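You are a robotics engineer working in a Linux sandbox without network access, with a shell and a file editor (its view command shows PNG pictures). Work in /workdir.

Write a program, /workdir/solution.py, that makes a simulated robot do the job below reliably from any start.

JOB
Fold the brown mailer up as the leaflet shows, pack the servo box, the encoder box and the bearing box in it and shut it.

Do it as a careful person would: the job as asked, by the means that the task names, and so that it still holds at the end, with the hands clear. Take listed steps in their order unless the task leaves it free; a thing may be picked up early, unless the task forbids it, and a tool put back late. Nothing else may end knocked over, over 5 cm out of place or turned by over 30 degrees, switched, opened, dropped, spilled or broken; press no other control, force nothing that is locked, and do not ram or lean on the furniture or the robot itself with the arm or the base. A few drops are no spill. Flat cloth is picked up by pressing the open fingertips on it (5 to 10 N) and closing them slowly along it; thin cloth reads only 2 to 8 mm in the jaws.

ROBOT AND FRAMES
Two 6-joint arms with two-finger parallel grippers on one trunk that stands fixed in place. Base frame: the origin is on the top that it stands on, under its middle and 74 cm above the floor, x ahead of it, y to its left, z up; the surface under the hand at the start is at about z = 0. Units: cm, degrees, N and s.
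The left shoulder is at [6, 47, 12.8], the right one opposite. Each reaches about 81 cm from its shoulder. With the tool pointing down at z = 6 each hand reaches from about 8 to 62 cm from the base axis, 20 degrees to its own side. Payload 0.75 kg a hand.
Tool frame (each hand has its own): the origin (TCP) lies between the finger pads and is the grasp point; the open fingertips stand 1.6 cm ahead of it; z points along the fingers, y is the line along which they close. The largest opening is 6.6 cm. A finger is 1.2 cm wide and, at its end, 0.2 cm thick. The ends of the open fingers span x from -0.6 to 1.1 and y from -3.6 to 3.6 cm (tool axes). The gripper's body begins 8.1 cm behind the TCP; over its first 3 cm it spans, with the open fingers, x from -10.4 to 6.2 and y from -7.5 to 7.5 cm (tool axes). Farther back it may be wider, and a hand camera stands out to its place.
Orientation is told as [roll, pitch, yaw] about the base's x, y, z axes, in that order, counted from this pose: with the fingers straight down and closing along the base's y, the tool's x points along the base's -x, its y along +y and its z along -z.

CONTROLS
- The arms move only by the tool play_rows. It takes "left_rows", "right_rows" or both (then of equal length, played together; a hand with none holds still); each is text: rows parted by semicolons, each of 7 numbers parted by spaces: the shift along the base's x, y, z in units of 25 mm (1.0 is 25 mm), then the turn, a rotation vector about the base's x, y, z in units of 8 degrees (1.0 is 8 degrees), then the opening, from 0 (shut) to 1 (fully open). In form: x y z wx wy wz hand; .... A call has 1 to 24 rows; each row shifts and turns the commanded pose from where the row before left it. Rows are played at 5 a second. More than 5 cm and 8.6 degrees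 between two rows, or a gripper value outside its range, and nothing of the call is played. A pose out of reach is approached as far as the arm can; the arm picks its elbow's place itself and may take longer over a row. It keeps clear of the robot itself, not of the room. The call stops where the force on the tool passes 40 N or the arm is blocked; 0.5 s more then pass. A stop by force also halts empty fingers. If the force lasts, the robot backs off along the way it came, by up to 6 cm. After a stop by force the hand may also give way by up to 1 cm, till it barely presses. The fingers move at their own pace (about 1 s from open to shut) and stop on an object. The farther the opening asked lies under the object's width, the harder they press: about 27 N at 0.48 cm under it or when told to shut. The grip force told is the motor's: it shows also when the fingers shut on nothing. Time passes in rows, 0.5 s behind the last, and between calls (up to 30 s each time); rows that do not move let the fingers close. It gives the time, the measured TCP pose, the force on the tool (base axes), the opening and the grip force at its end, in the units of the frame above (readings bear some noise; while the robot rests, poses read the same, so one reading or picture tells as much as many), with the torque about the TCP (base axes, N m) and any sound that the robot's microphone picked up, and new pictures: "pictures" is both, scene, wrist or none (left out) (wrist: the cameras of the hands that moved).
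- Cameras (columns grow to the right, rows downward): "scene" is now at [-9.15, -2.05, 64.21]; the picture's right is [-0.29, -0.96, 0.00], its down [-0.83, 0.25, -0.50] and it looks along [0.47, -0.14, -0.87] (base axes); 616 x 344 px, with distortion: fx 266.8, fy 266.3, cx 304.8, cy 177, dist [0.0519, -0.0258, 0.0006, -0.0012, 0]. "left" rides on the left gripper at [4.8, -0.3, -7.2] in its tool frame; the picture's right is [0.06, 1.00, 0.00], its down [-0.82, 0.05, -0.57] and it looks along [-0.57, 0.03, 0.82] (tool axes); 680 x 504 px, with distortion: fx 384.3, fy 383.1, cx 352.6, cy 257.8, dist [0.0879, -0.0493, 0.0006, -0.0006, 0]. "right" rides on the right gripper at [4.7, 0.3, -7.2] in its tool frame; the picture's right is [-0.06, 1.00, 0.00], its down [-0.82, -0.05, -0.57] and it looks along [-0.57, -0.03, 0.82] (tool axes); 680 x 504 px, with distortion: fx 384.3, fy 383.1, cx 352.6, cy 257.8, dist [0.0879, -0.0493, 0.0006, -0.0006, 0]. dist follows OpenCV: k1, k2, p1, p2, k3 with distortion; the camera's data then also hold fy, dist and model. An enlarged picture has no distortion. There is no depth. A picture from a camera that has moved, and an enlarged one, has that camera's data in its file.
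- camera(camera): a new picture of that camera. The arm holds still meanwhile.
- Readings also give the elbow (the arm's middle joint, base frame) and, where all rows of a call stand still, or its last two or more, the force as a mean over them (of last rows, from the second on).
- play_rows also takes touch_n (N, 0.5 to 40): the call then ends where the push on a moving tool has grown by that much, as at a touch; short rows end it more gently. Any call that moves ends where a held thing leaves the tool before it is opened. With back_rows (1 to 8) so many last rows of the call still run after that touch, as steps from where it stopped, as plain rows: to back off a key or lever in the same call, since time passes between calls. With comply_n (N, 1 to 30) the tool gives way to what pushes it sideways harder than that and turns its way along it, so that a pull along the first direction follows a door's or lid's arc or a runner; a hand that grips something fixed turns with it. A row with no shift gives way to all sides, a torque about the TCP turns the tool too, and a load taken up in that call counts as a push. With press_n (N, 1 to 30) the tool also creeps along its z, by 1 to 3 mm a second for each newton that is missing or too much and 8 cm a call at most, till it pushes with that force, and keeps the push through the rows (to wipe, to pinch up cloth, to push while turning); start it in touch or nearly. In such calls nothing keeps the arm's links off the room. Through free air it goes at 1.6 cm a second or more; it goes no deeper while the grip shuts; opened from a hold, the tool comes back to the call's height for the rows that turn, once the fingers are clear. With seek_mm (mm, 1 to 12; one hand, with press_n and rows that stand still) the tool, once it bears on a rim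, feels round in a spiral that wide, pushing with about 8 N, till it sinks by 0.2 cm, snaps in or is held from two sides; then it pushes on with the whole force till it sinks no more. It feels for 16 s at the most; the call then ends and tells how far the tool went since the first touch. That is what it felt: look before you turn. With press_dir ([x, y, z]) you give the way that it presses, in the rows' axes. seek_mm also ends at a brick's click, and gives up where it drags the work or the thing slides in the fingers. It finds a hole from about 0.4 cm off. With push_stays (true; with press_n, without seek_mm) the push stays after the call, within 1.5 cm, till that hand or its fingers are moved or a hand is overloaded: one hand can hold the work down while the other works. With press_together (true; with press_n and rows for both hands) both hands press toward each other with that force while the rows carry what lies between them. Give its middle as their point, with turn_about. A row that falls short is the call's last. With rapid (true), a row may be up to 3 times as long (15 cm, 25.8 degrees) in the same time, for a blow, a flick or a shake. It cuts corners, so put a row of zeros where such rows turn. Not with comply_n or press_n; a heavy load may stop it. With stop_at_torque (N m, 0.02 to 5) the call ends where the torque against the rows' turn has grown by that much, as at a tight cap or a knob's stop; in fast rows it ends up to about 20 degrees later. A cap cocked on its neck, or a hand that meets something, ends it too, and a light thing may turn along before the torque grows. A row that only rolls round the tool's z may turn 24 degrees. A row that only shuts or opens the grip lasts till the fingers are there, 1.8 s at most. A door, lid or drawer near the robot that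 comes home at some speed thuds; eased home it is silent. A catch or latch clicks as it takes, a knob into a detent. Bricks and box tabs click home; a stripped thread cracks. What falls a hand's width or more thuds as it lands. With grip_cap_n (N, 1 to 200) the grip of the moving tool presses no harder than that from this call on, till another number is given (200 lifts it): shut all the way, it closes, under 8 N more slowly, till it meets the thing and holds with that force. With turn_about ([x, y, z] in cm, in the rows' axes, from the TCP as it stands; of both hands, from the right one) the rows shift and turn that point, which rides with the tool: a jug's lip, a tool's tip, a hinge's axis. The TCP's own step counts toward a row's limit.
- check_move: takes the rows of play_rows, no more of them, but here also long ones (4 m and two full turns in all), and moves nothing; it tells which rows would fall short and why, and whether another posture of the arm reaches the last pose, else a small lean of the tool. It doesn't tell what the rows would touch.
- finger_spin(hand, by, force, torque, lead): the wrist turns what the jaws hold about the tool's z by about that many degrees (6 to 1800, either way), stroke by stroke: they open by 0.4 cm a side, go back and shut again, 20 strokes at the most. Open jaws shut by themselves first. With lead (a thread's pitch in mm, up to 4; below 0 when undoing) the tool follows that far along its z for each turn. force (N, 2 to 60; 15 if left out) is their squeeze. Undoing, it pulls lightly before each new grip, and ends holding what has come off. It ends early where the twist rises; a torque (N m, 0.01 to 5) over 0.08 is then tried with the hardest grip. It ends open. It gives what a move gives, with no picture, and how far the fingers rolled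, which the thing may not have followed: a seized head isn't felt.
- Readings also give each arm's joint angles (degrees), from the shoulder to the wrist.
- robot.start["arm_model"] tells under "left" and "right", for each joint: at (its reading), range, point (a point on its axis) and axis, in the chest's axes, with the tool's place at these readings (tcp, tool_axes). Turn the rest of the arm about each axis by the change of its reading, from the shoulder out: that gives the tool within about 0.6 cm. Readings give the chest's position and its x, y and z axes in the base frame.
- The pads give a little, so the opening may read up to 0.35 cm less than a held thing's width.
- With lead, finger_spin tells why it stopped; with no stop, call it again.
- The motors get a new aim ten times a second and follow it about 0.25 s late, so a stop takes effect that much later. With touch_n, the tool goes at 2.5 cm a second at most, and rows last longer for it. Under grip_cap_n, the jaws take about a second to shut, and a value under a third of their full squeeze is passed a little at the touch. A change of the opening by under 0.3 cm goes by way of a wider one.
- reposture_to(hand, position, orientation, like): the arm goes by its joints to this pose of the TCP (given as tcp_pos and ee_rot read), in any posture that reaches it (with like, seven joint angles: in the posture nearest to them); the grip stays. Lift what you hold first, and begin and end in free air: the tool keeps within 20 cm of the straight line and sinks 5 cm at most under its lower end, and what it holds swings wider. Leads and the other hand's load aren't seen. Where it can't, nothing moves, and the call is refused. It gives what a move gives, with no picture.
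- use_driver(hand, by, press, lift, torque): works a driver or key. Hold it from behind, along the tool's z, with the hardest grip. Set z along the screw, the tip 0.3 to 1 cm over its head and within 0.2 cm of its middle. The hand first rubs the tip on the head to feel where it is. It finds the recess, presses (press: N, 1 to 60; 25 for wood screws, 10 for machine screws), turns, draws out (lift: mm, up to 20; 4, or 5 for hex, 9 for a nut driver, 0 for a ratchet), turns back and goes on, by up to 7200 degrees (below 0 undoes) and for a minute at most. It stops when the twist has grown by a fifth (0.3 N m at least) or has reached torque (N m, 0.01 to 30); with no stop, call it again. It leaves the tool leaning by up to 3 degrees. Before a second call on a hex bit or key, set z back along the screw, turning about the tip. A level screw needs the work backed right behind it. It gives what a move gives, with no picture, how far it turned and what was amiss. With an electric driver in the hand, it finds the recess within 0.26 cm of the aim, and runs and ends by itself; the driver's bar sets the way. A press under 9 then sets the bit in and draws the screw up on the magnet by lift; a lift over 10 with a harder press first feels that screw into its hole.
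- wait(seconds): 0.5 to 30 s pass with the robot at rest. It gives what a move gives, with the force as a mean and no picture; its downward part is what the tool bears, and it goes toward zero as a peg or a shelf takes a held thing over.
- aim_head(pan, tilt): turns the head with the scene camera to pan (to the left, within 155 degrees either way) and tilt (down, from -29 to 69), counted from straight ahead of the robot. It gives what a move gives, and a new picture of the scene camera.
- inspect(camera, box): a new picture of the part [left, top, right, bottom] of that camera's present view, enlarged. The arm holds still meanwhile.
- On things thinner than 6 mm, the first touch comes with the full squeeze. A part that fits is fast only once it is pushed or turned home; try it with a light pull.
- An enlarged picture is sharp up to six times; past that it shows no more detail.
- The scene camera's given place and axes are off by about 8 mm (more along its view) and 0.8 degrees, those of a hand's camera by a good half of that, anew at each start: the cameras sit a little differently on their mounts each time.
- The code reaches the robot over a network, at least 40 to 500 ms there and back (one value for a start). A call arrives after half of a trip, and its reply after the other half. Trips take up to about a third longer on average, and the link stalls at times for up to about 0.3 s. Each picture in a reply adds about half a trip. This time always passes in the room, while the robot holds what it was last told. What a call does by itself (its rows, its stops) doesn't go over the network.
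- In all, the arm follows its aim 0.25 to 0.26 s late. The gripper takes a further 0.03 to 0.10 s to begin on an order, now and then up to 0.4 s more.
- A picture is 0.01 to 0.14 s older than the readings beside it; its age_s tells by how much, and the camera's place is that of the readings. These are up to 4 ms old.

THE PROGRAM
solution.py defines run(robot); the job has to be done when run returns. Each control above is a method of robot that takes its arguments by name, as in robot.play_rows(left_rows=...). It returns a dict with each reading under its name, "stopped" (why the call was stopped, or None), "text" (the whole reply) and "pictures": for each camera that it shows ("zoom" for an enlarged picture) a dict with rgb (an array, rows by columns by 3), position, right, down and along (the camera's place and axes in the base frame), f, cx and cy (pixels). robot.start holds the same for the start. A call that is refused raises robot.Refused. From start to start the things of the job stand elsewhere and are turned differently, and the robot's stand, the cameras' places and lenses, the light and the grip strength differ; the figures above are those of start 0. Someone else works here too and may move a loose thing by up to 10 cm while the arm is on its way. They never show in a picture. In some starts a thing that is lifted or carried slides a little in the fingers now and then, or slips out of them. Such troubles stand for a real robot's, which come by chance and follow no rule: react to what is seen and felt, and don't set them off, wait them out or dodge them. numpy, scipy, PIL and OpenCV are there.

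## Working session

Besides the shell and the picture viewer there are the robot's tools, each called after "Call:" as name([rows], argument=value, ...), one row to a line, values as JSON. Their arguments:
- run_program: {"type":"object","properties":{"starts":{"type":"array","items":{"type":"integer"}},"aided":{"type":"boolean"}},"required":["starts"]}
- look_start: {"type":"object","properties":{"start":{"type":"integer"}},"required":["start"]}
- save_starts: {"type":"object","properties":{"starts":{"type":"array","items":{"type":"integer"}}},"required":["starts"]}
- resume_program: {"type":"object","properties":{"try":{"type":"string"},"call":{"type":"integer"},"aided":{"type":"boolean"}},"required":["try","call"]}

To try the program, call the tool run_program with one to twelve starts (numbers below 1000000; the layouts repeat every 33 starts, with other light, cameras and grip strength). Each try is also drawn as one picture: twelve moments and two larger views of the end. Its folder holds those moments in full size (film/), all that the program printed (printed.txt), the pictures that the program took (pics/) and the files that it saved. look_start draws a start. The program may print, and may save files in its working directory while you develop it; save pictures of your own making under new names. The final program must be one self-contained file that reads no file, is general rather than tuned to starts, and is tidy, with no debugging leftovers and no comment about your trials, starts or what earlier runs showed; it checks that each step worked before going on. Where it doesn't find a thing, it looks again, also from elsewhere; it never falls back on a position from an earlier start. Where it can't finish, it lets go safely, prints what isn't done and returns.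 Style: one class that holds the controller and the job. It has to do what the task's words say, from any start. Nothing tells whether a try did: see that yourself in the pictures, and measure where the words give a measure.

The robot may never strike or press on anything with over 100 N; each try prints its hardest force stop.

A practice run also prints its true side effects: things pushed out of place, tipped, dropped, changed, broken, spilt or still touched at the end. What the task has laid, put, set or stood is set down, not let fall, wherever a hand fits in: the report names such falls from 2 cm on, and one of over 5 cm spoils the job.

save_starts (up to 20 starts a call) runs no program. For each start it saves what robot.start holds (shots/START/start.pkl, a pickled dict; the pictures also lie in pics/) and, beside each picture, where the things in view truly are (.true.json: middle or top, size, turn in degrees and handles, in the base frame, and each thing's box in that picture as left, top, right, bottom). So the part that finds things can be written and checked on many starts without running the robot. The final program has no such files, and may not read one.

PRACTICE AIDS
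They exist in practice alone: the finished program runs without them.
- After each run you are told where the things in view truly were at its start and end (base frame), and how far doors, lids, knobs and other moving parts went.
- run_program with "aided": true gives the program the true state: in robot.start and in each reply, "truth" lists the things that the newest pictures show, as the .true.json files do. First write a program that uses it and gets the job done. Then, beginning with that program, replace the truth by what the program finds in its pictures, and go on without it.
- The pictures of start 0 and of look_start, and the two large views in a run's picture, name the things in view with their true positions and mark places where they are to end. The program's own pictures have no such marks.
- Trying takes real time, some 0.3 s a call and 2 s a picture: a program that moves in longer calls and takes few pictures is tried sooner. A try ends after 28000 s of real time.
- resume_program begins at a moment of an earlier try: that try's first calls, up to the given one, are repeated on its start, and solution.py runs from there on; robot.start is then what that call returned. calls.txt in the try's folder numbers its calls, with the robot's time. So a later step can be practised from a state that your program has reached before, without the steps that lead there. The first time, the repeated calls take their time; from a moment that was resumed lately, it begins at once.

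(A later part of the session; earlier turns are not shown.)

```bash
cd /workdir && cat src/30_sight.py
```

```text
    # ---------------------------------------------------------------- seeing

    def look(self, camera, box=None):
        """Takes a picture, of a part of the camera's view if a box is given."""
        if box is None:
            return self.view(camera, self.call("camera", camera=camera)["pictures"][camera])
        return self.view(camera, self.call("inspect", camera=camera, box=box)["pictures"]["zoom"])

    def view(self, camera, picture):
        """A picture made ready for measuring, with the camera's place on its mount and the arms that it shows."""
        lens = np.array([[picture["f"], 0, picture["cx"]], [0, picture.get("fy", picture["f"]), picture["cy"]], [0, 0, 1]])
        rgb = picture["rgb"] if picture.get("dist") is None else cv2.undistort(picture["rgb"], lens, vec(*picture["dist"]))
        eye, axes = vec(*picture["position"]), np.column_stack([picture[key] for key in ("right", "down", "along")])
        view = SimpleNamespace(camera=camera, lens=lens, size=vec(*rgb.shape[1::-1]), maps=colour_maps(rgb), eye=eye,
                               axes=axes, joints={hand: (arm.q, arm.opening) for hand, arm in self.arms.items()})
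        if camera in HANDS:
            tcp, tool = forward(self.arms[camera], self.arms[camera].q)[:2]
            view.eye, view.axes = (eye - tcp) @ tool, tool.T @ axes
        return view

    def camera_pose(self, view):
        """Where the camera truly was, and its axes."""
        mount = self.mounts[view.camera]
        eye, axes = view.eye + view.axes @ mount[:3], view.axes @ from_rotvec(mount[3:])
        if view.camera not in HANDS:
            return eye, axes
        arm = self.arms[view.camera]
        tcp, tool = forward(arm, view.joints[view.camera][0] + arm.offsets)[:2]
        return tcp + tool @ eye, tool @ axes

    def project(self, view, points):
        eye, axes = self.camera_pose(view)
        seen = (points - eye) @ axes @ view.lens.T
        return seen[..., :2] / np.maximum(seen[..., 2:], 1e-3)

    def in_sight(self, view, points):
        """Which points lie in a picture and not behind the robot."""
        eye, pixels = self.camera_pose(view)[0], self.project(view, points)
        seen = np.all((pixels > 8) & (pixels < view.size - 8), axis=1)
        for hand, (q, opening) in view.joints.items():
            centres, radii = arm_spheres(self.arms[hand], q, opening)
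            seen &= ~behind(eye, points, centres, radii + (0.3 if hand == view.camera else 0.7))
        return seen & ~behind(eye, points, np.linspace(vec(0, 0, 0), vec(-9, 0, 30), 12), np.linspace(5, 3, 12))

    def match(self, view, state, reach):
        """Finds the visible rims of the mailer in a picture, up to so many pixels from where a state puts them."""
        rots, shifts = stacked_poses(state)
        eye = self.camera_pose(view)[0]
        normals, outs = rots[RIM_PANEL, :, 2], turned(rots[RIM_PANEL], RIM_OUT)
        places = turned(rots[RIM_PANEL], RIM_PLACE) + shifts[RIM_PANEL]
        aside = np.cross(np.cross(normals, outs), places - eye)
        aside *= (np.sign(dot(aside, outs)) / (np.linalg.norm(aside, axis=1) + 1e-9))[:, None]
        depth = np.linalg.norm(places - eye, axis=1)
        share, beyond = first_hit(eye, places + 0.55 * aside, rots, shifts)
        outline = np.isinf(share)
        seen = (first_hit(eye, places + 0.1 * aside, rots, shifts)[0] > 1 - 0.5 / depth) & self.in_sight(view, places)
        seen &= outline | (np.abs(dot(normals, rots[beyond, :, 2])) < 0.9)
        if seen.sum() < 10:
            return None
        face = (outline * np.sign(dot(normals, aside)) * CARD / 2)[seen, None]
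        panels, local, outline = RIM_PANEL[seen], RIM_PLACE[seen] + face * Z, outline[seen]
        places = places[seen] + face * normals[seen]
        pixels = self.project(view, places)
        across = (self.project(view, places + 0.05 * np.cross(normals, outs)[seen]) - pixels) @ [[0, 1], [-1, 0]]
        across *= (np.sign(dot(across, self.project(view, places + 0.05 * aside[seen]) - pixels))
                   / (np.linalg.norm(across, axis=1) + 1e-9))[:, None]
        offsets = np.arange(-reach - 2, reach + 2.1, 0.5)
        lines = pixels[:, None] + offsets[:, None] * across[:, None]
        brown, light = (sample(view.maps[name], lines) for name in ("brown", "light"))
        steps = np.where(outline[:, None], (brown[:, :-8] - brown[:, 8:]) / 0.2,
                         np.abs(light[:, :-8] - light[:, 8:]) / 0.15 * (np.minimum(brown[:, :-8], brown[:, 8:]) > 0.3))
        best = (steps * (1 - 0.3 * np.abs(offsets[4:-4]) / reach)).argmax(1)
        miss, found = offsets[best + 4], steps[np.arange(len(best)), best] > 1
        lines = pixels[:, None] + (miss[:, None] + np.arange(-3.5, 3.6, 0.5))[..., None] * across[:, None]
        fall = np.maximum(-np.diff(sample(view.maps["warmth"], lines)), 0.01) ** 2
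        miss = miss + outline * (fall @ np.arange(-3.25, 3.3, 0.5)) / fall.sum(1)
        close = found & (np.abs(miss) < 1.5 + 0.12 * view.lens[0, 0] / depth[seen])
        spacing = 0.45 * view.lens[0, 0] / depth[seen]
        share = 1 / np.maximum(1.5 - cdist(pixels, pixels) / spacing[:, None], 0).sum(1) * 2.5
        return SimpleNamespace(view=view, panels=panels[found], local=local[found], across=across[found],
                               pixels=(pixels + miss[:, None] * across)[found],
                               weight=(share * np.where(outline, 1, 0.4))[found],
                               score=share @ np.where(outline, 2.0 * close - 1, 0.7 * close - 0.25),
                               support=share @ (close & outline) / max(share @ outline, 1))

    def fit(self, views, state, unknowns, reaches=(28, 20, 12, 6, 4)):
        """Adjusts unknowns, each (holder, key, expected value, spread), till the mailer's rims match the views."""
        def misses():
            rots, shifts = stacked_poses(state)
            return np.concatenate([dot(self.project(m.view, turned(rots[m.panels], m.local) + shifts[m.panels])
                                       - m.pixels, m.across) for m in matches])

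        for reach in reaches:
            matches = [m for m in (self.match(view, state, reach) for view in views) if m]
            if not matches:
                return -np.inf, 0.0
            miss, weight, slopes = misses(), np.concatenate([m.weight for m in matches]) / 9, []
            for holder, key, _, spread in unknowns:
                holder[key] += 0.01 * spread
                slopes.append((misses() - miss) / 0.01)
                holder[key] -= 0.01 * spread
            slopes, step = np.array(slopes), np.zeros(len(unknowns))
            strain = vec(*((holder[key] - expected) / spread for holder, key, expected, spread in unknowns))
            for scale in reach * vec(0.6, 0.4, 0.3, 0.25, 0.25):
                weighted = slopes * weight / (1 + ((miss + step @ slopes) / scale) ** 2)
                step = np.linalg.solve(weighted @ slopes.T + np.eye(len(step)), -weighted @ miss - strain)
            for (holder, key, _, spread), change in zip(unknowns, step):
                holder[key] += change * spread
        return sum(m.score for m in matches), np.mean([m.support for m in matches])

    def misfit(self, view, state):
        """How many points of a grid over a picture are brown where a state has no card, or the other way round."""
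        eye, axes = self.camera_pose(view)
        pixels = np.stack(np.meshgrid(*(np.arange(10, size - 10, 11) for size in view.size)), axis=-1)
        rays = np.c_[pixels.reshape(-1, 2), np.ones(pixels.size // 2)] @ np.linalg.inv(view.lens).T @ axes.T
        points = eye + rays * (eye[2] / np.maximum(-rays[:, 2:], 0.1))
        card = np.isfinite(first_hit(eye, points, *stacked_poses(state))[0])
        return np.sum((card != (sample(view.maps["brown"], pixels).ravel() > 0.27)) & self.in_sight(view, points))

    def best_state(self, views, guesses, spreads):
        """Of several guesses at the mailer's state, each fitted to the views, the best, and how well it fits."""
        fits = []
        for guess in guesses:
            state = {**self.state, **guess}
            unknowns = [(state, key, state[key], spread) for key, spread in spreads.items()]
            score, support = self.fit(views, state, unknowns)
            fits.append((score - sum(self.misfit(view, state) for view in views), support, state))
        _, support, state = max(fits, key=lambda fit: fit[0])
        return state, support

    def plan_view(self, view, name, middle, yaw, height, half, cell):
        """A colour map as it would look from straight above: rows along a frame's y, columns along its x."""
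        y, x = np.meshgrid(*(np.arange(-round(size / cell), round(size / cell) + 1) * cell for size in half[::-1]),
                           indexing="ij")
        points = np.stack([x, y, 0 * x], axis=-1) @ turn(Z, yaw).T + vec(*middle[:2], height)
        pixels = self.project(view, points)
        return sample(view.maps[name], pixels), points, np.all((pixels > 0) & (pixels < view.size), axis=2)

    def spot_blank(self, view):
        """Finds the flat blank in a view of the table."""
        brown, points, seen = self.plan_view(view, "brown", (15, 0), 0, CARD, (32, 60), 0.5)
        card = cv2.morphologyEx(((brown > 0.3) & seen).astype(np.uint8), cv2.MORPH_OPEN, np.ones((7, 7)))
        count, labels, stats, _ = cv2.connectedComponentsWithStats(card)
        if count < 2:
            return self.state, 0.0
        middle = points[labels == 1 + stats[1:, cv2.CC_STAT_AREA].argmax()].mean(0)
        guesses = [dict(x=middle[0] + 4 * cos(yaw), y=middle[1] + 4 * sin(yaw), yaw=yaw) for yaw in range(-180, 180, 15)]
        return self.best_state([view], guesses, dict(x=10, y=10, yaw=30))

    def spot_edge(self, view):
        """How far ahead the table's front edge lies, or None if a view does not show it."""
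        light, points, seen = self.plan_view(view, "light", (40, 0), 0, 0, (16, 52), 0.1)
        brown = self.plan_view(view, "brown", (40, 0), 0, 0, (16, 52), 0.1)[0]
        values = np.exp(light)
        rise = (values[:, 8:] - values[:, :-8]) * (seen & (brown < 0.2))[:, :-8]
        rise *= (light[:, 8:] - light[:, :-8] > 0.25) & (brown[:, 8:] < 0.2)
        best = rise.argmax(1)
        marks = points[np.arange(len(best)), best + 4][rise.max(1) > 0]
        if len(marks) < 150:
            return None
        ahead = marks[(cdist(marks[:, :1], marks[:, :1]) < 0.4).sum(1).argmax(), 0]
        near = np.abs(marks[:, 0] - ahead) < 0.6
        return np.median(marks[near, 0]) if near.sum() > 150 else None

    def spot_box(self, view, name, middle, half, floor=0.0):
        """The place and turn of a small box that lies within a half length and width of a point, or None."""
        box = BOXES[name]
        tint, points, seen = self.plan_view(view, box.colour, middle, 0, floor + box.height, half, 0.25)
        tint = cv2.blur(np.clip(tint, 0, 0.5) * seen, (9, 9))
        templates = label_template(box.length, box.width, 0.12)
        for _ in range(3):
            if tint.max() < 0.09:
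                break
            peak = points[np.unravel_index(tint.argmax(), tint.shape)]

            def placed(yaw):
                maps = [self.plan_view(view, key, peak, yaw, peak[2], (7.5, 5.5), 0.12) for key in ("light", box.colour)]
                likeness = sum(cv2.matchTemplate(image, template, cv2.TM_CCOEFF_NORMED) / 2
                               for image, template in zip((maps[0][0], np.clip(maps[1][0], 0, 0.4)), templates))
                cell = np.add(np.unravel_index(likeness.argmax(), likeness.shape), np.array(templates[0].shape) // 2)
                return likeness.max(), maps[0][1][tuple(cell)], yaw

            rough = max(map(placed, range(0, 360, 10)), key=lambda result: result[0])[2]
            likeness, place, yaw = max(map(placed, rough + np.arange(-7, 8)), key=lambda result: result[0])
            if likeness > 0.55:
                return SimpleNamespace(place=place * vec(1, 1, 0), yaw=yaw, likeness=likeness)
            tint[np.linalg.norm(points - peak, axis=2) < 5] = 0
        return None

    def camera_unknowns(self, camera):
        """What is not known of a camera's place: the errors of its mount and of the joints that carry it."""
        if camera == "scene":
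            return [(self.mounts[camera], i, 0.0, spread) for i, spread in enumerate((0.8, 0.8, 1.2, 0.8, 0.8, 0.8))]
        return ([(self.mounts[camera], i, 0.0, spread) for i, spread in enumerate((0.3, 0.3, 0.4, 0.5, 0.5, 0.5))]
                + [(self.arms[camera].offsets, i, 0.0, spread) for i, spread in enumerate((1, 1, 1, 2.5, 2.5, 2.5))])

    def fit_hand(self, views):
        """Fits a hand's errors to its pictures of the flat blank, from several guesses at its newest picture's aim."""
        hand = views[-1].camera
        mount, offsets = self.mounts[hand], self.arms[hand].offsets
        before, fits = (mount.copy(), offsets.copy()), []
        for tilt, pan in [(0, 0)] if len(views) > 2 else [(a, b) for a in (0, -6, 6) for b in (0, -6, 6)]:
            mount[:], offsets[:] = before[0] + vec(0, 0, 0, tilt, pan, 0), before[1]
            fits.append((*self.fit(views, self.state, self.camera_unknowns(hand), (40, 30, 20, 12, 8)),
                         mount.copy(), offsets.copy()))
        _, _, mount[:], offsets[:] = max(fits, key=lambda fit: fit[0])

    def look_at(self, points):
        """Takes a picture of the part of the scene camera's view that holds given points."""
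        pixels = self.project(self.overview, points)
        middle = (pixels.min(0) + pixels.max(0)) / 2
        half = np.minimum(np.maximum(np.ptp(pixels, axis=0) / 2 + 22, (130, 73)), self.overview.size / 2)
        middle = np.clip(middle, half, self.overview.size - half)
        return self.look("scene", [int(value) for value in (*(middle - half), *(middle + half))])

    def rim(self):
        rots, shifts = stacked_poses(self.state)
        return turned(rots[RIM_PANEL], RIM_PLACE) + shifts[RIM_PANEL]

    def viewpoint(self, hand, target, direction, distance, roll):
        """The pose that puts a hand's camera at a distance from a target, which then shows above the fingertips."""
        tool = leaning(direction, turn(direction, roll) @ -Z) @ turn(Y, 20)
        return target + distance * direction + tool @ (TIP * Z - self.cameras[hand].eye), tool

    def peer(self, hand, target, directions, distance):
        """Takes a picture of a target with a hand's camera, from the easiest of several directions."""
        poses = [self.viewpoint(hand, target, unit(direction), distance, roll)
                 for direction in directions for roll in range(-150, 181, 30)]
        here = self.goal(hand)[1]
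        self.go(hand, *max(poses, key=lambda pose: min(self.ease(hand, *pose, FULL_OPENING), 4)
                           - np.linalg.norm(to_rotvec(pose[1] @ here.T)) / 200), FULL_OPENING)
        return self.look(hand)

    def locate(self, angles=None, others=(), hand=None, target=None):
        """Measures where the mailer stands, and the angles named, each given with its expected value and spread.

        Other guesses may be given beside the expected one. With a hand, that one's camera looks at a target too.
        """
        angles = angles or {}
        self.state.update({name: expected for name, (expected, _) in angles.items()})
        sagging = "lid" if self.state["left inner"] > 60 else "back"
        spreads = {"x": 4, "y": 4, "yaw": 12, sagging: 3, **{name: spread for name, (_, spread) in angles.items()}}
        views = []
        if hand:
            ways = [self.way(x, SIDES[hand] * y, z) for x, y, z in ((0.5, 0.6, 0.8), (0.3, 0.7, 0.8), (0.6, 0.45, 0.7))]
            views.append(self.peer(hand, target, ways, 26))
        views.append(self.look_at(self.rim()))
        state, support = self.best_state(views, [{}, *others], spreads)
        if support < 0.8:
            state, support = self.search(views + [self.look("scene")], [{}, *others], spreads)
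        if support < 0.5:
            raise RuntimeError("the mailer is not seen as it should be")
        self.state = state

    def search(self, views, guesses, spreads):
        """Looks for the mailer all round the place where it was."""
        moves = [dict(x=self.state["x"] + x, y=self.state["y"] + y, yaw=self.state["yaw"] + yaw)
                 for x in (0, -6, 6) for y in (0, -6, 6) for yaw in (0, -20, 20)]
        state, _ = self.best_state(views[-1:], [{**guess, **move} for guess in guesses for move in moves], spreads)
        place = {key: state[key] for key in ("x", "y", "yaw")}
        return self.best_state(views, [state] + [{**guess, **place} for guess in guesses], spreads)

    def find_blank(self):
        """Turns the head to the table and finds the flat blank on it."""
        for errors in (*self.mounts.values(), *(arm.offsets for arm in self.arms.values())):
            errors[:] = 0
        self.overview = self.view("scene", self.call("aim_head", pan=0, tilt=69)["pictures"]["scene"])
        for _ in range(3):
            self.state, _ = self.spot_blank(self.overview)
            place = [(self.state, key, self.state[key], 5) for key in ("x", "y", "yaw")]
            support = self.fit([self.overview], self.state, place + self.camera_unknowns("scene"), (8, 4, 4))[1]
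            for hand in HANDS:
                self.stand_by(hand)
            if support > 0.6:
                return
            self.overview = self.look("scene")
        raise RuntimeError("the flat mailer is not found")

    def calibration_poses(self, hand, count):
        """Easy poses with the wrist at very different angles, from which a hand's camera sees much of the blank."""
        random, rim, poses, joints = np.random.default_rng(1), self.rim(), [], []
        for _ in range(2000):
            target = self.at(random.uniform(-8, 10), SIDES[hand] * random.uniform(-6, 16), 0)
            bearing, tilt = random.uniform(0, 360), random.uniform(5, 50)
            direction = vec(sin(tilt) * cos(bearing), sin(tilt) * sin(bearing), cos(tilt))
            tip, tool = self.viewpoint(hand, target, direction, random.uniform(22, 30), random.uniform(0, 360))
            if tip[2] > 10 and self.ease(hand, tip, tool, FULL_OPENING) > 1.5:
                q = self.posture(hand, tip, tool)
                view = SimpleNamespace(**{**vars(self.cameras[hand]), "joints": {hand: (q, FULL_OPENING)}})
                if self.room(hand, FULL_OPENING)(q) > 5 and self.in_sight(view, rim).sum() > 330:
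                    poses.append((tip, tool))
                    joints.append(q * vec(2, 2, 1.5, 1, 1.5, 0.6))
            if len(poses) == 6 * count:
                break
        chosen = [int(np.argmax([tip[2] for tip, _ in poses]))]
        while len(chosen) < count:
            chosen.append(cdist(joints, np.array(joints)[chosen]).min(1).argmax())
        return [poses[i] for i in chosen[:1] + sorted(chosen[1:], key=lambda i: joints[i][3])]

    def calibrate(self):
        """Finds the errors of both arms' joints and of all cameras' mounts from pictures of the flat blank."""
        views = [self.look_at(self.rim())]
        for hand in HANDS:
            own = []
            for pose in self.calibration_poses(hand, 9):
                self.go(hand, *pose, FULL_OPENING)
                own.append(self.look(hand))
                self.fit_hand(own)
            self.stand_by(hand)
            views += own
        views.append(self.look_at(self.rim()))
        unknowns = [(self.state, key, self.state[key], 5) for key in ("x", "y", "yaw")]
        unknowns += [unknown for camera in self.mounts for unknown in self.camera_unknowns(camera)]
        self.fit(views, self.state, unknowns, (12, 8, 5, 4, 4))
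        supports = [getattr(self.match(view, self.state, 4), "support", 0) for view in views]
        self.edge = self.spot_edge(views[-1]) or self.spot_edge(self.look("scene")) or self.edge
        return np.percentile(supports, 15) > 0.7 and self.edge < 45
```

```bash
cd /workdir && sed -n 1,300p src/40_skills.py
```

```text
    # ---------------------------------------------------------------- handling the mailer

    def way(self, *direction):
        """A direction of the mailer's frame in the base frame."""
        return turn(Z, self.state["yaw"]) @ vec(*direction)

    def at(self, *place):
        """A place of the mailer's frame in the base frame."""
        return vec(self.state["x"], self.state["y"], 0) + self.way(*place)

    def slant(self, hand, bearing, elevation, roll):
        """Tool axes with the wrist at a bearing (from the mailer's front toward the hand's side) and an elevation."""
        flat = self.way(cos(bearing), SIDES[hand] * sin(bearing), 0)
        shaft, up = cos(elevation) * flat + sin(elevation) * Z, cos(elevation) * Z - sin(elevation) * flat
        return leaning(shaft, turn(shaft, SIDES[hand] * roll) @ up)

    def upright(self, hand, tip):
        """Tool axes that point down at a place, leaning toward the shoulder as far as the reach asks."""
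        toward = (self.arms[hand].points[1] - tip) * vec(1, 1, 0)
        lean = np.interp(np.linalg.norm(toward), (20, 60), (-10, 35))
        return leaning(cos(lean) * Z + sin(lean) * unit(toward), X)

    def ensure(self, what, done, act, measure, tries=3):
        """Acts and measures till something is done. After a mishap the hands draw back first."""
        for _ in range(tries):
            if done():
                return
            try:
                act()
            except RuntimeError as trouble:
                print(f"{what}: {trouble}")
                self.let_go()
            measure()
        if not done():
            raise RuntimeError(f"could not {what}")

    def let_go(self):
        """Sets down what the hands carry, frees the card and draws both hands clear."""
        for hand, arm in sorted(self.arms.items(), key=lambda item: item[1].pressing):
            for _ in range(2):
                try:
                    if arm.loaded:
                        self.set_down_anywhere(hand)
                    if arm.asked < 0.1 < arm.opening - 0.1 and not arm.pressing:
                        self.move(hand, (None, None, 3))
                    if self.room(hand, arm.opening)(arm.q) < 2:
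                        self.back_out(hand)
                    break
                except RuntimeError as trouble:
                    print(f"drawing the {hand} hand back: {trouble}")

    def press(self, poses, force, height, give=1.2):
        """Sets shut fingertips down on places, from a height, and presses.

        A soft arm creeps outward as it presses, so the hand is drawn in by some way as the force grows.
        """
        for hand, (place, tool) in poses.items():
            place = place + (0.6 * abs(tool[2, 0]) + 0.2 * abs(tool[2, 1])) * Z
            self.go(hand, place + height * Z, tool, 0)
            self.move(hand, (place + 1.5 * Z,), free=True)
            self.move(hand, (place + 0.6 * Z,), step=0.5, free=True)
        tips, reached = {hand: self.goal(hand)[0] for hand in poses}, 0
        for push, count in ((6, 4), (3 + force / 2, 3), (force, 4)) if force > 6 else ((force, 12),):
            paths = {}
            for hand, tip in tips.items():
                inward = give / force * unit((self.arms[hand].points[1] - tip) * vec(1, 1, 0))
                paths[hand] = self.line(hand, [(tip + inward * n,) for n in np.linspace(reached, push, count + 1)[1:]])
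                self.arms[hand].pressing = True
            self.play(paths, press_n=push, press_dir=DOWN, push_stays=push == force)
            reached = push

    def pin(self, hand, spot, tool, height):
        """Holds the mailer down at a spot with one hand, unless it does so already."""
        arm = self.arms[hand]
        if arm.pin == spot:
            return
        for name in HANDS:
            if self.arms[name].pressing:
                self.stand_by(name)
        self.press({hand: (self.at(*spot, CARD), tool)}, 20, height)
        arm.pin = spot
        self.locate()

    def stands_at(self, x, y, yaw, within):
        miss = vec(self.state["x"] - x, (self.state["y"] - y) / 2, (self.state["yaw"] - yaw) / 4)
        return np.abs(miss).max() < within

    def drag(self, x, y, yaw):
        """Slides the blank to a place under the pressing fingertips of both hands."""
        spots = {"left": (-1.5, 12.5), "right": (-1.5, -8.5)}

        def act():
            places = {hand: self.at(*spot, CARD) for hand, spot in spots.items()}
            self.press({hand: (place, self.upright(hand, place)) for hand, place in places.items()}, 5, 5, give=0.3)
            for _ in range(3):
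                paths, start = {}, dict(self.state)
                count = 6 + 2.5 * max(abs(x - start["x"]), abs(y - start["y"]), abs(yaw - start["yaw"]) / 4)
                for hand, spot in spots.items():
                    lag, tips = self.goal(hand)[0] - self.at(*spot, 0), []
                    for share in (1 - cos(steps(0, 180, 180 / count))) / 2:
                        middle = (1 - share) * self.at(0, 0, 0) + share * vec(x, y, 0)
                        tips.append(middle + turn(Z, (1 - share) * start["yaw"] + share * yaw) @ vec(*spot, 0) + lag)
                    paths[hand] = self.line(hand, [(tip, self.upright(hand, tip)) for tip in tips], step=9)
                self.play(paths, press_n=5, press_dir=DOWN)
                self.state.update(x=x, y=y, yaw=yaw)
                self.locate(others=[start])
                if self.stands_at(x, y, yaw, 0.5):
                    break
            for hand in spots:
                self.back_out(hand, 4)

        self.ensure("slide the blank", lambda: self.stands_at(x, y, yaw, 1), act, self.locate, tries=4)

    def carry(self, x, y, yaw, within=0.8, hand="right"):
        """Brings the mailer to a place by its front wall."""
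        side = SIDES[hand]

        def act():
            self.stand_by(OTHER[hand])
            if self.arms[hand].pressing:
                self.back_out(hand)
            along = side * (1 if self.state[f"{hand} wing"] > 30 else 4)
            tool = leaning(self.way(0, side * sin(22), cos(22)), self.way(0, -side, 0))
            grip = self.at(WALL_X, along, 3.8)
            above = grip + self.way(7 * cos(self.state["front"]), 0, 4.5)
            self.go(hand, above + 3.5 * Z, tool, 4.5)
            self.move(hand, (above,), free=True)
            self.move(hand, (grip,), step=1)
            self.move(hand, (grip, tool, 0))
            if not 0.05 < self.arms[hand].opening < 0.8:
                raise RuntimeError("the front wall is not between the fingers")
            self.locate()
            rot = turn(Z, yaw - self.state["yaw"])
            grip = vec(x, y, 0.1) + rot @ (grip - self.at(0, 0, 0))
            self.move(hand, (grip, rot @ tool), step=1)
            self.state.update(x=x, y=y, yaw=yaw)
            self.move(hand, (None, None, 4))
            self.move(hand, (grip + 6 * Z,), (grip + self.way(2, 0, 8),), step=1.5)

        self.ensure("move the mailer", lambda: self.stands_at(x, y, yaw, within), act, self.locate)

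    def overfold(self, hand, pose_at, start, angle, seconds, measure=None):
        """Pushes a panel round to an angle and holds it there, adding gently what the soft arm falls short by."""
        def short():
            tip = self.pose(hand)[0]
            return angle - min(np.arange(angle - 40, angle + 20), key=lambda a: np.linalg.norm(pose_at(a)[0] - tip))

        asked = angle - 4
        self.move(hand, *map(pose_at, steps(start, asked, 7)), step=1)
        if measure:
            measure()
        for _ in range(seconds // 5):
            while short() > 1 and asked < angle + 17 and np.linalg.norm(self.reply[hand + "_force"]) < 30:
                asked += 3
                self.move(hand, pose_at(asked))
            if short() < -3:
                asked -= 4
                self.move(hand, pose_at(asked))
            self.call("wait", seconds=5)
        self.move(hand, *map(pose_at, [*steps(asked, 112, 8), *steps(112, 72, 3)]), step=1.5)

    def round_crease(self, wall, radius, angle, y):
        """The place just outside the front or back wall when it stands at an angle."""
        outward = WALL_X + radius * cos(angle) + 0.55 * sin(angle)
        return self.at(outward if wall == "front" else -outward, y, CARD / 2 + radius * sin(angle) - 0.55 * cos(angle))

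    # ---------------------------------------------------------------- front and back wall

    def scoop_pose(self, y, z):
        """The open left hand with its lower fingertip at a place beside the back wall's ear."""
        tool = leaning(self.way(0, cos(31), sin(31)), self.way(-1, 0, 0))
        return self.at(-11.6, y, z) + FULL_OPENING / 2 * tool[:, 1] * np.sign(tool[2, 1]), tool, FULL_OPENING

    def fork_pose(self, angle):
        """The open left hand round the back wall's end, with its lower finger behind the wall."""
        inward, upward = between(angle, (14, 31, 0), (30, 23, 0), (45, 13, 4), (60, 2, 8), (75, -3, 12), (90, -5, 14),
                                 (110, -15, 16), (125, -24, 14))
        up, inside = self.way(-cos(angle), 0, sin(angle)), self.way(sin(angle), 0, cos(angle))
        tool = leaning(cos(upward) * (self.way(0, cos(inward), 0) + sin(inward) * inside) + sin(upward) * up, up)
        gap = 0.15 + max(0, 2 * np.tan(np.radians(inward - 5)))
        lower = self.at(-WALL_X, 8.5, CARD / 2) + 5.9 * up - gap * inside
        return lower + FULL_OPENING / 2 * tool[:, 1] * np.sign(tool[:, 1] @ inside), tool, FULL_OPENING

    def lift_back_wall(self):
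        """Tips the blank over the table's edge, gets a finger under its rear and swings the back wall up."""
        self.drag(self.edge - 4.5, np.interp(self.edge, (34, 39), (-19.5, -17)), 0)
        self.go("left", *self.scoop_pose(21, 12), bend=-1)
        self.move("left", self.scoop_pose(19.5, 3), free=True)
        self.move("left", self.scoop_pose(18, 0.7), step=1, free=True)
        place = self.at(9, 2, 0.45)
        self.go("right", place + 8 * Z, leaning(self.way(0.3, -0.45, 0.83), self.way(1, 0.2, 0)), 0)
        self.move("right", (place + Z,), free=True)
        wanted = place[2] - (place[0] - self.edge) * np.tan(np.radians(11))
        depth = wanted - 0.2
        for _ in range(4):
            self.move("right", (vec(*place[:2], depth),), step=0.3)
            miss = self.pose("right")[0][2] - wanted
            if miss < 0.1:
                break
            depth -= min(0.6, 1.5 * miss)
        self.move("left", self.scoop_pose(12.5, 0.7), step=0.7)
        self.move("right", (place + Z,), step=0.4)
        self.move("right", (place + 4 * Z,), free=True)
        self.state["left back ear"] = 20
        self.pin("right", (0, 4), leaning(self.way(0.55, -0.45, 0.7), self.way(1, 0.5, 0)), 3)
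        self.move("left", self.fork_pose(14), step=0.7)
        self.move("left", *map(self.fork_pose, steps(14, 120, 5)), step=1)
        self.call("wait", seconds=20)
        self.move("left", *map(self.fork_pose, steps(120, 52, 10)), step=1.5)
        tip = self.goal("left")[0]
        self.move("left", (tip + self.way(0, 12, 1.5),), (tip + self.way(-6, 16, 8),), free=True)
        self.back_out("right", 3)

    def back_wall_pose(self, angle):
        """The shut left hand behind the back wall."""
        *shaft, housing, y = between(angle, (52, -0.25, 0.95, 0.2, -0.2, 9.3), (65, -0.3, 0.94, 0.15, -0.3, 9.3),
                                     (78, -0.4, 0.9, 0.15, -0.5, 9.3), (90, -0.55, 0.8, 0.2, -0.5, 9),
                                     (100, -0.65, 0.7, 0.3, -0.3, 6), (112, -0.65, 0.65, 0.4, 0, 2),
                                     (140, -0.55, 0.62, 0.55, 0, 2))
        return self.round_crease("back", 6.5, angle, y), leaning(self.way(*shaft), self.way(housing, 0, 1)), 0

    def fold_back_wall(self, angle):
        """Folds the raised back wall far over, from behind."""
        if self.state["x"] > self.edge - 7.5:
            self.drag(*between(self.edge, (33, 24.3, -11, -12), (41, 31.3, -17, -2)))
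        self.pin("right", (2.5, -16), self.slant("right", 80, 48, 30), 4)
        start = min(self.state["back"] - 10, 58)
        tip, tool, _ = self.back_wall_pose(start)
        self.go("left", tip + self.way(-3, 13, 2), tool, 0, bend=-1)
        self.move("left", (tip + self.way(-3, 10, 0.5),), free=True)
        self.move("left", (tip + self.way(-2, 5, 0.5),), (tip,), step=1.5)
        self.overfold("left", self.back_wall_pose, start, angle, 30, lambda: self.locate({"back": (angle - 12, 10)}))
        tip = self.goal("left")[0]
        self.move("left", (tip + self.way(-2.5, 3, 0),), (tip + self.way(-4, 10, 0),), (tip + self.way(-3, 16, 3),), free=True)

    def front_wall_pose(self, angle):
        """The shut right hand before the front wall."""
        shaft = between(angle, (80, 0.5, -0.7, 0.52), (100, 0.45, -0.6, 0.66))
        return self.round_crease("front", 5.6, angle, 8.5), leaning(self.way(*shaft), self.way(0, 1, 1)), 0

    def fold_front_wall(self, angle):
        """Hooks the front wall from below where it overhangs the table, and folds it far over."""
        self.pin("left", (-1.5, 16.3), self.slant("left", 85, 58, 90), 5)
        start = max(self.state["front"] - 25, 0)
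        tip, tool, _ = self.front_wall_pose(start)
        if start < 15:
            self.go("right", self.at(15.8, 8.5, 8), tool, 0)
            self.move("right", (self.at(15.8, 8.5, 0),), (self.at(15.3, 8.5, -2.8),), free=True)
            self.move("right", (self.at(12.6, 8.5, -2.5),), (self.at(12.3, 8.5, 0),), step=0.5)
        else:
            self.go("right", tip + self.way(4, -2, 3), tool, 0)
        self.overfold("right", self.front_wall_pose, start, angle, 30, lambda: self.locate({"front": (angle - 12, 1)}))
        self.back_out("right", 8)

    def raise_walls(self):
        """Step 2 of the leaflet: the back wall and the front wall stand up."""
        def measure_back(expected):
            ears = {f"{hand} back ear": (-15 * (expected > 70), 15) for hand in HANDS}
            self.locate({"back": (expected, 20), **ears}, [dict(back=angle) for angle in (0, 25, 45, 65, 80, 100)])

        def measure_front():
            ears = {f"{hand} front ear": (-20, 15) for hand in HANDS}
            self.locate({"front": (88, 20), **ears}, [dict(front=angle) for angle in (0, 30, 55, 75, 100)],
                        "right", self.at(6, -7, 3))

        self.ensure("lift the back wall", lambda: self.state["back"] > 35, self.lift_back_wall, lambda: measure_back(55))
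        for wall, fold, measure in (("back", self.fold_back_wall, lambda: measure_back(88)),
                                    ("front", self.fold_front_wall, measure_front)):
            angles = iter((152, 157, 162))
            self.ensure(f"fold the {wall} wall up", lambda: self.state[wall] > 76, lambda: fold(next(angles)), measure)

    # ---------------------------------------------------------------- ears and side walls

    def present_end(self, hand, x, within):
        """Brings the mailer to a distance ahead, so that one hand can work on the end on its side."""
        self.carry(x, -0.6 * SIDES[hand] * (35.3 - x), -3 * SIDES[hand], within)

    def fold_ear(self, hand, wall):
        """Folds one ear far in, pushing it from the side."""
        name, side, ahead = f"{hand} {wall} ear", SIDES[hand], 1 if wall == "front" else -1
        leans, start = self.state[wall], min(self.state[name], 0) - 24

        def pose_at(angle):
            state = {**self.state, name: angle, wall: np.interp(angle, (0, 40, 100, 150), (leans, 90, 90, 84))}
            bearing = np.interp(angle, (-60, -20, 20, 90, 150), (55, 65, 70, 85, 100) if ahead > 0 else (92, 92, 90, 82, 62))
            return on_panel(state, name, ahead * (WALL_X + 3), side * (EAR_Y + 5), -0.7), self.slant(hand, bearing, 40, 90), 0

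        tip, tool, _ = pose_at(start)
        outward = self.way(-ahead * sin(start + 24), side * cos(start + 24), 0)
        self.go(hand, tip + 4 * outward + 8 * Z, tool, 0)
        self.move(hand, (tip + 4 * outward + Z,), (tip + 3 * outward,), free=True)
        self.move(hand, (tip,), step=1)
        self.overfold(hand, pose_at, start, 150, 20)
        tip = self.goal(hand)[0]
        self.move(hand, (tip + self.way(0, 4 * side, 2),), (tip + self.way(0, 8 * side, 8),), free=True)
        self.state[name] = 90

    def pin_floor(self, hand):
        self.pin(hand, (0.5, 4 * SIDES[hand]), self.slant(hand, 60, 72, 135), 11)
```

```bash
cd /workdir && sed -n 300,540p src/40_skills.py
```

```text
        self.pin(hand, (0.5, 4 * SIDES[hand]), self.slant(hand, 60, 72, 135), 11)

    def measure_end(self, hand):
        """Measures the walls and the ears at one end of the mailer."""
        ears = [f"{hand} {wall} ear" for wall in WALLS]
        self.locate({**{wall: (self.state[wall], 10) for wall in WALLS}, **{ear: (self.state[ear], 20) for ear in ears}},
                    [{ear: angle} for ear in ears for angle in (-75, -40, -10, 30, 60, 90)], hand, self.at(0, 10 * SIDES[hand], 3))

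    def fold_ears(self):
        """Step 3 of the leaflet: the four ears turn in."""
        def fold(hand):
            self.present_end(hand, min(self.edge - 4.2, 31), 2)
            self.pin_floor(OTHER[hand])
            self.measure_end(hand)
            for wall in WALLS:
                if self.state[f"{hand} {wall} ear"] < 65:
                    self.fold_ear(hand, wall)

        for hand in HANDS:
            self.ensure(f"fold the {hand} ears in", lambda: all(self.state[f"{hand} {wall} ear"] > 65 for wall in WALLS),
                        lambda: fold(hand), lambda: self.measure_end(hand))

    def square_wall(self, wall):
        """Pushes the front or back wall upright again, after its ears have pulled it outward."""
        ahead = 1 if wall == "front" else -1
        tool = self.slant("right", 65, 35, 90) if wall == "front" else self.slant("right", 98, 22, 60)
        self.go("right", self.at(ahead * 10.5, -19, 10 if wall == "front" else 7), tool, 0)
        self.move("right", (self.at(ahead * 10.5, -14, 5),), (self.at(ahead * 10.5, -9.3, 5),), free=True)
        self.move("right", (self.at(ahead * 6.9, -9.3, 5),), step=0.5)
        self.call("wait", seconds=10)
        self.move("right", (self.at(ahead * 10, -9.3, 5),), step=0.3)
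        self.move("right", (self.at(ahead * 10, -14, 5),), (self.at(ahead * 10, -19, 7),), free=True)
        self.state[wall] = 90

    def side_pose(self, hand, angle):
        """The shut hand outside a side wall that is still straight."""
        radius, x, bearing, elevation = between(angle, (0, 13.4, 5.2, 50, 25), (25, 13.2, 4.5, 55, 22),
                                                (50, 12.3, 2.5, 80, 15), (70, 11, 1, 90, 15), (90, 9.6, 1, 90, 15))
        y, z = SIDE_Y + radius * cos(angle) + 0.4 * sin(angle), CARD / 2 + radius * sin(angle) - 0.4 * cos(angle)
        return self.at(x, SIDES[hand] * y, z), self.slant(hand, bearing, elevation, 90), 0

    def roll_pose(self, hand, angle):
        """One finger keeps the outer wall upright while the other turns the inner wall over by an angle."""
        top = vec(SIDE_Y - 0.66 * sin(angle / 2), 7.48 + 0.66 * cos(angle / 2))
        inner = top + 4.5 * vec(-sin(angle), cos(angle)) + 0.2 * vec(cos(angle), sin(angle))
        elevation = np.interp(angle, (0, 45, 90, 120, 135), (14, 32, 62, 84, 90))
        opening = np.clip((11 - inner[0]) / sin(elevation), 0, 6.5)
        y, z = inner + opening / 2 * vec(sin(elevation), -cos(elevation))
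        return self.at(1, SIDES[hand] * y, z), self.slant(hand, 90, elevation, 90), opening

    def roll_side(self, hand):
        """Raises a side wall, rolls its inner half over the ears and presses its tabs into the floor."""
        side, other = SIDES[hand], OTHER[hand]
        self.locked.discard(hand)
        self.present_end(hand, self.edge - 4.2, 0.8)
        self.pin(other, (1, -4.2 * side), self.slant(other, 60, 80, 150), 12)
        raised, rolled = self.state[f"{hand} outer"], self.state[f"{hand} top"] + self.state[f"{hand} inner"]
        if rolled > 50:
            start = min(rolled - 40, 90)
            tip, tool, opening = self.roll_pose(hand, start)
            self.go(hand, tip + self.way(0, 9 * side, 1), tool, opening)
        else:
            if raised < 30:
                self.go(hand, self.at(9, 27 * side, 8), self.side_pose(hand, 0)[1], 0)
                self.move(hand, (self.at(9, 27 * side, 0),), (self.at(8.3, 26.5 * side, -2.6),), free=True)
                self.move(hand, (self.at(5.3, 24.3 * side, -2.6),), (self.at(5.2, 24.2 * side, 0),), step=0.6)
            else:
                self.go(hand, *self.side_pose(hand, raised - 15))
            self.move(hand, *(self.side_pose(hand, a) for a in steps(raised - 15 if raised >= 30 else 0, 80, 5)), step=1.2)
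            start = 0
            tip, tool, opening = self.roll_pose(hand, start)
            self.move(hand, *[(tip + self.way(0, 1.5 * side, 0), tool, opening)] * 2, step=1)
        self.move(hand, (tip,), *(self.roll_pose(hand, angle) for angle in steps(start, 145, 5)), step=1)
        tool = self.slant(hand, 90, 90, 90)
        self.move(hand, (self.at(1, 9.3 * side, 1.5), tool, 3.9), step=0.5)
        self.move(hand, *((self.at(1, y * side, z), tool, opening) for y, z, opening in
                          ((9.7, 1.6, 3), (10.1, 1.7, 2), (10.4, 1.9, 1), (10.5, 2, 0), (10.5, 2, 0))), step=0.3)
        self.rub_down(hand)
        self.move(hand, (self.at(1.5, 10.5 * side, 7),), (self.at(2.5, 10.5 * side, 10),), free=True)
        self.state.update({f"{hand} outer": 90, f"{hand} top": 80, f"{hand} inner": 98})
        self.stand_by(other)

    def rub_down(self, hand):
        """Strokes down a pinched side wall with a light grip, which draws the tabs into their slots, and lets go."""
        clicks, side = self.clicks, SIDES[hand]
        for grip in (4, 7, 10):
            self.move(hand, *[(self.at(1, 10.5 * side, 2.4),)] * 3, step=0.5, grip_cap_n=4)
            self.move(hand, *[(None,)] * 2, (self.at(1, 10.5 * side, 0.1),), (None,), step=0.2, grip_cap_n=grip)
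            if self.clicks >= clicks + 2:
                self.locked.add(hand)
                break
        self.move(hand, (self.at(1, 10.5 * side, 0.8), None, 1.3), grip_cap_n=200)
        self.move(hand, (None, None, 4))

    def lock_side(self, hand):
        """Presses on a rolled side wall's top, which clicks its tabs home."""
        self.press({hand: (self.at(2, 10.4 * SIDES[hand], 7.75), self.slant(hand, 60, 82, 150))}, 10, 2.5, give=0.6)
        self.back_out(hand, 3)
        self.locked.add(hand)

    def measure_side(self, hand):
        names = [f"{hand} {part}" for part in ("outer", "top", "inner")]
        guesses = [dict(zip(names, angles)) for angles in ((0, 0, 0), (40, 0, 0), (45, 25, 25), (55, 55, 60), (80, 65, 80))]
        self.locate(dict(zip(names, ((90, 15), (82, 8), (97, 15)))), guesses, hand, self.at(0, 11 * SIDES[hand], 4))

    def raise_sides(self):
        """Steps 4 and 5 of the leaflet: the side walls stand up, and roll over the ears till their tabs lock."""
        def square():
            self.pin_floor("left")
            for wall in WALLS[::-1]:
                if self.state[wall] < 89:
                    self.square_wall(wall)

        def is_rolled(hand):
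            return self.state[f"{hand} outer"] > 84 and self.state[f"{hand} top"] + self.state[f"{hand} inner"] > 168

        self.ensure("set the walls upright", lambda: all(self.state[wall] > 86.5 for wall in WALLS), square,
                    lambda: self.measure_end("right"))
        for hand in ("right", "left"):
            self.ensure(f"lock the {hand} side wall", lambda: is_rolled(hand) and hand in self.locked,
                        lambda: self.lock_side(hand) if is_rolled(hand) else self.roll_side(hand),
                        lambda: self.measure_side(hand), tries=4)
        self.state.update({name: 90 for name in PANELS if name.endswith("ear")}, front=90, back=91)

    # ---------------------------------------------------------------- the lid

    def wing_pose(self, hand, angle):
        """The open hand beside the lid, with its front fingertip outside a wing that stands at an angle."""
        x, y, opening = between(angle, (-25, -2.5, 5, 6.6), (0, 2.6, 5, 6.6), (30, 4.8, 4.2, 6.6), (60, 5.6, 2.2, 6.6),
                                (90, 5, -0.4, 6.4), (120, 4.3, -2.6, 5), (150, 2.6, -4, 3.1), (180, 0.4, -4.7, 1))
        tool = self.slant(hand, np.interp(angle, (0, 90), (100, 90)), 20, 180)
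        forward_way = tool[:, 1] * np.sign(tool[:, 1] @ self.way(1, 0, 0))
        return self.at(x - WALL_X, SIDES[hand] * (WING_Y + y), 13) - opening / 2 * forward_way, tool, opening

    def fold_wing(self, hand, angle):
        outward = self.way(0, SIDES[hand], 0)
        tip, tool, _ = self.wing_pose(hand, -25)
        self.go(hand, tip + 6 * outward + 2 * Z, tool, FULL_OPENING)
        self.move(hand, (tip + 3 * outward,), free=True)
        self.move(hand, (tip,), *(self.wing_pose(hand, a) for a in steps(-25, angle, 10)), step=1)
        self.call("wait", seconds=20)
        self.move(hand, *(self.wing_pose(hand, a) for a in steps(angle, 70, 10)), step=1)
        tip = self.goal(hand)[0]
        self.move(hand, (tip + 4 * outward,), (tip + 8 * outward + 3 * Z,), free=True)

    def tuck_pose(self, angle, opening=0, distance=0):
        """The right hand on the tuck flap, or a distance back from it, when the flap stands at an angle."""
        state = {**self.state, "tuck": angle}
        rot = panel_pose(state, "tuck")[0]
        shaft = rot @ unit([-1, -1, 0])
        return on_panel(state, "tuck", TUCK_X - 1.3, -5) + distance * shaft, leaning(shaft, -rot[:, 0]), opening

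    def fold_tuck(self):
        start = self.state["tuck"]
        self.go("right", *self.tuck_pose(start, 4, 12))
        self.move("right", self.tuck_pose(start, 4, 8), free=True)
        self.move("right", self.tuck_pose(start, 4), step=1.2)
        self.move("right", (None, None, 0))
        self.move("right", *map(self.tuck_pose, steps(start, 112, 5)), step=1)
        self.call("wait", seconds=10)
        self.move("right", *map(self.tuck_pose, steps(112, 62, 5)), step=1)
        self.move("right", (None, None, 3))
        self.move("right", self.tuck_pose(62, 3, 11), step=1.5)

    def fold_lid_flaps(self):
        """Step 6 of the leaflet: the lid's two wings and its tuck flap turn in."""
        def steady(hand):
            if hand == "left":
                self.carry(27, -4, -20, within=2)
                self.pin("right", (2, -1), self.slant("right", 60, 80, 150), 12)
            else:
                self.carry(26, 2, 20, within=2)
                self.pin("left", (2, 4.5), self.slant("left", 30, 76, 150), 10)

        def fold_wing(hand):
            name, angles = f"{hand} wing", iter((155, 163, 170))
            self.ensure(f"fold the {name} in", lambda: self.state[name] > 88.5,
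                        lambda: (steady(hand), self.fold_wing(hand, next(angles))),
                        lambda: self.locate({name: (93, 15), "lid": (0, 3)}, [{name: angle} for angle in (0, 40, 70, 85, 105)],
                                            hand, self.at(-2, 9 * SIDES[hand], 14)))

        fold_wing("left")
        self.ensure("fold the tuck flap", lambda: self.state["tuck"] > 45, lambda: (steady("right"), self.fold_tuck()),
                    lambda: self.locate({"tuck": (60, 20), "lid": (0, 3)}, [dict(tuck=angle) for angle in (0, 30, 80)]))
        fold_wing("right")

    def corner_pose(self, lid, tuck, slope=None):
        """The right hand astride the tuck's crease, one fingertip on the tuck and one on or over the lid.

        With a slope for the line between the fingertips, the hand is wide open and only the one on the lid touches.
        """
        state = {**self.state, "back": 90, "lid": lid, "tuck": tuck}
        rear, front = on_panel(state, "lid", TUCK_X + 4.3, 0, -0.25), on_panel(state, "tuck", TUCK_X - 4.3, 0, -0.25)
        span = front - rear
        if slope is not None or span[2] > 0:
            span = FULL_OPENING * self.way(cos(slope or 0), 0, sin(slope or 0))
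        opening, right = min(np.linalg.norm(span), FULL_OPENING), self.way(0, -1, 0)
        tool = leaning(cos(14) * np.cross(right, unit(span)) + sin(14) * right, -right)
        return (front - opening / 2 * unit(span) if slope is None else rear + span / 2), tool, opening

    def lower_lid(self):
        """With the left hand behind the mailer, the right one bends the tuck in, leads it inside and presses the lid home."""
        self.carry(*PACKING_PLACE, within=1.5 if self.state["lid"] < 20 else 9)
        stop = self.at(-7.1, 0, 4.5)
        self.go("left", stop + self.way(-3.5, 12, 3), self.slant("left", 122, 26, 95), 0)
        self.move("left", (stop + self.way(-2, 3, 0),), (stop + self.way(-1.2, 0, 0),), free=True)
        self.move("left", (stop,), step=0.4)
        self.locate()
        lid, tuck = self.state["lid"], self.state["tuck"]
        legs = [[(lid, tuck), (4, 70), (8, 78), (14, 85), (20, 90)], [(27, 93), (35, 95), (42, 97)],
                [(45, 102), (48, 110), (50, 116)], [(54, 117), (57, 117)], [(61, 117), (66, 114)],
                [(68, 110, -24), (71, 105, -12), (76, 100, -2)], [(85, 95, 6), (95, 90, 10)]]
        if lid > 65 and tuck > 80:
            legs = [[(lid, tuck, -2)], legs[-1]]
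        legs = [[(max(angle, lid), *rest) for angle, *rest in leg] for leg in legs]
        tip, tool, opening = self.corner_pose(*legs[0][0])
        self.go("right", tip + 4.5 * Z, tool, opening)
        self.move("right", (tip + 2 * Z,), free=True)
        lag = np.zeros(3)
        for leg in legs:
            poses = [self.corner_pose(*angles) for angles in leg]
            self.move("right", *((tip + lag, tool, opening) for tip, tool, opening in poses), step=0.6)
            lag += 0.6 * (poses[-1][0] - self.pose("right")[0])
        self.call("wait", seconds=20)
        self.move("right", (self.goal("right")[0] + 3 * Z,), step=0.3)
        self.state.update(lid=91, tuck=89)
        self.back_out("right", 6)
        self.move("left", (stop + self.way(-2, 3, 0),), (stop + self.way(-3.5, 12, 3),), free=True)

    def shut(self):
        """Step 7 of the leaflet: the lid shuts with its wings and its tuck inside."""
        def measure():
            self.stand_by("left")
            guesses = [dict(lid=lid, tuck=tuck) for lid, tuck in ((0, 62), (20, 65), (38, 68), (56, 55), (70, 102), (80, 97))]
            self.locate({"lid": (91, 15), "tuck": (89, 15)}, guesses, "right", self.at(3, -3, 7))

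        self.ensure("shut the lid", lambda: self.state["lid"] > 85.5 and self.state["tuck"] > 80, self.lower_lid, measure)
```

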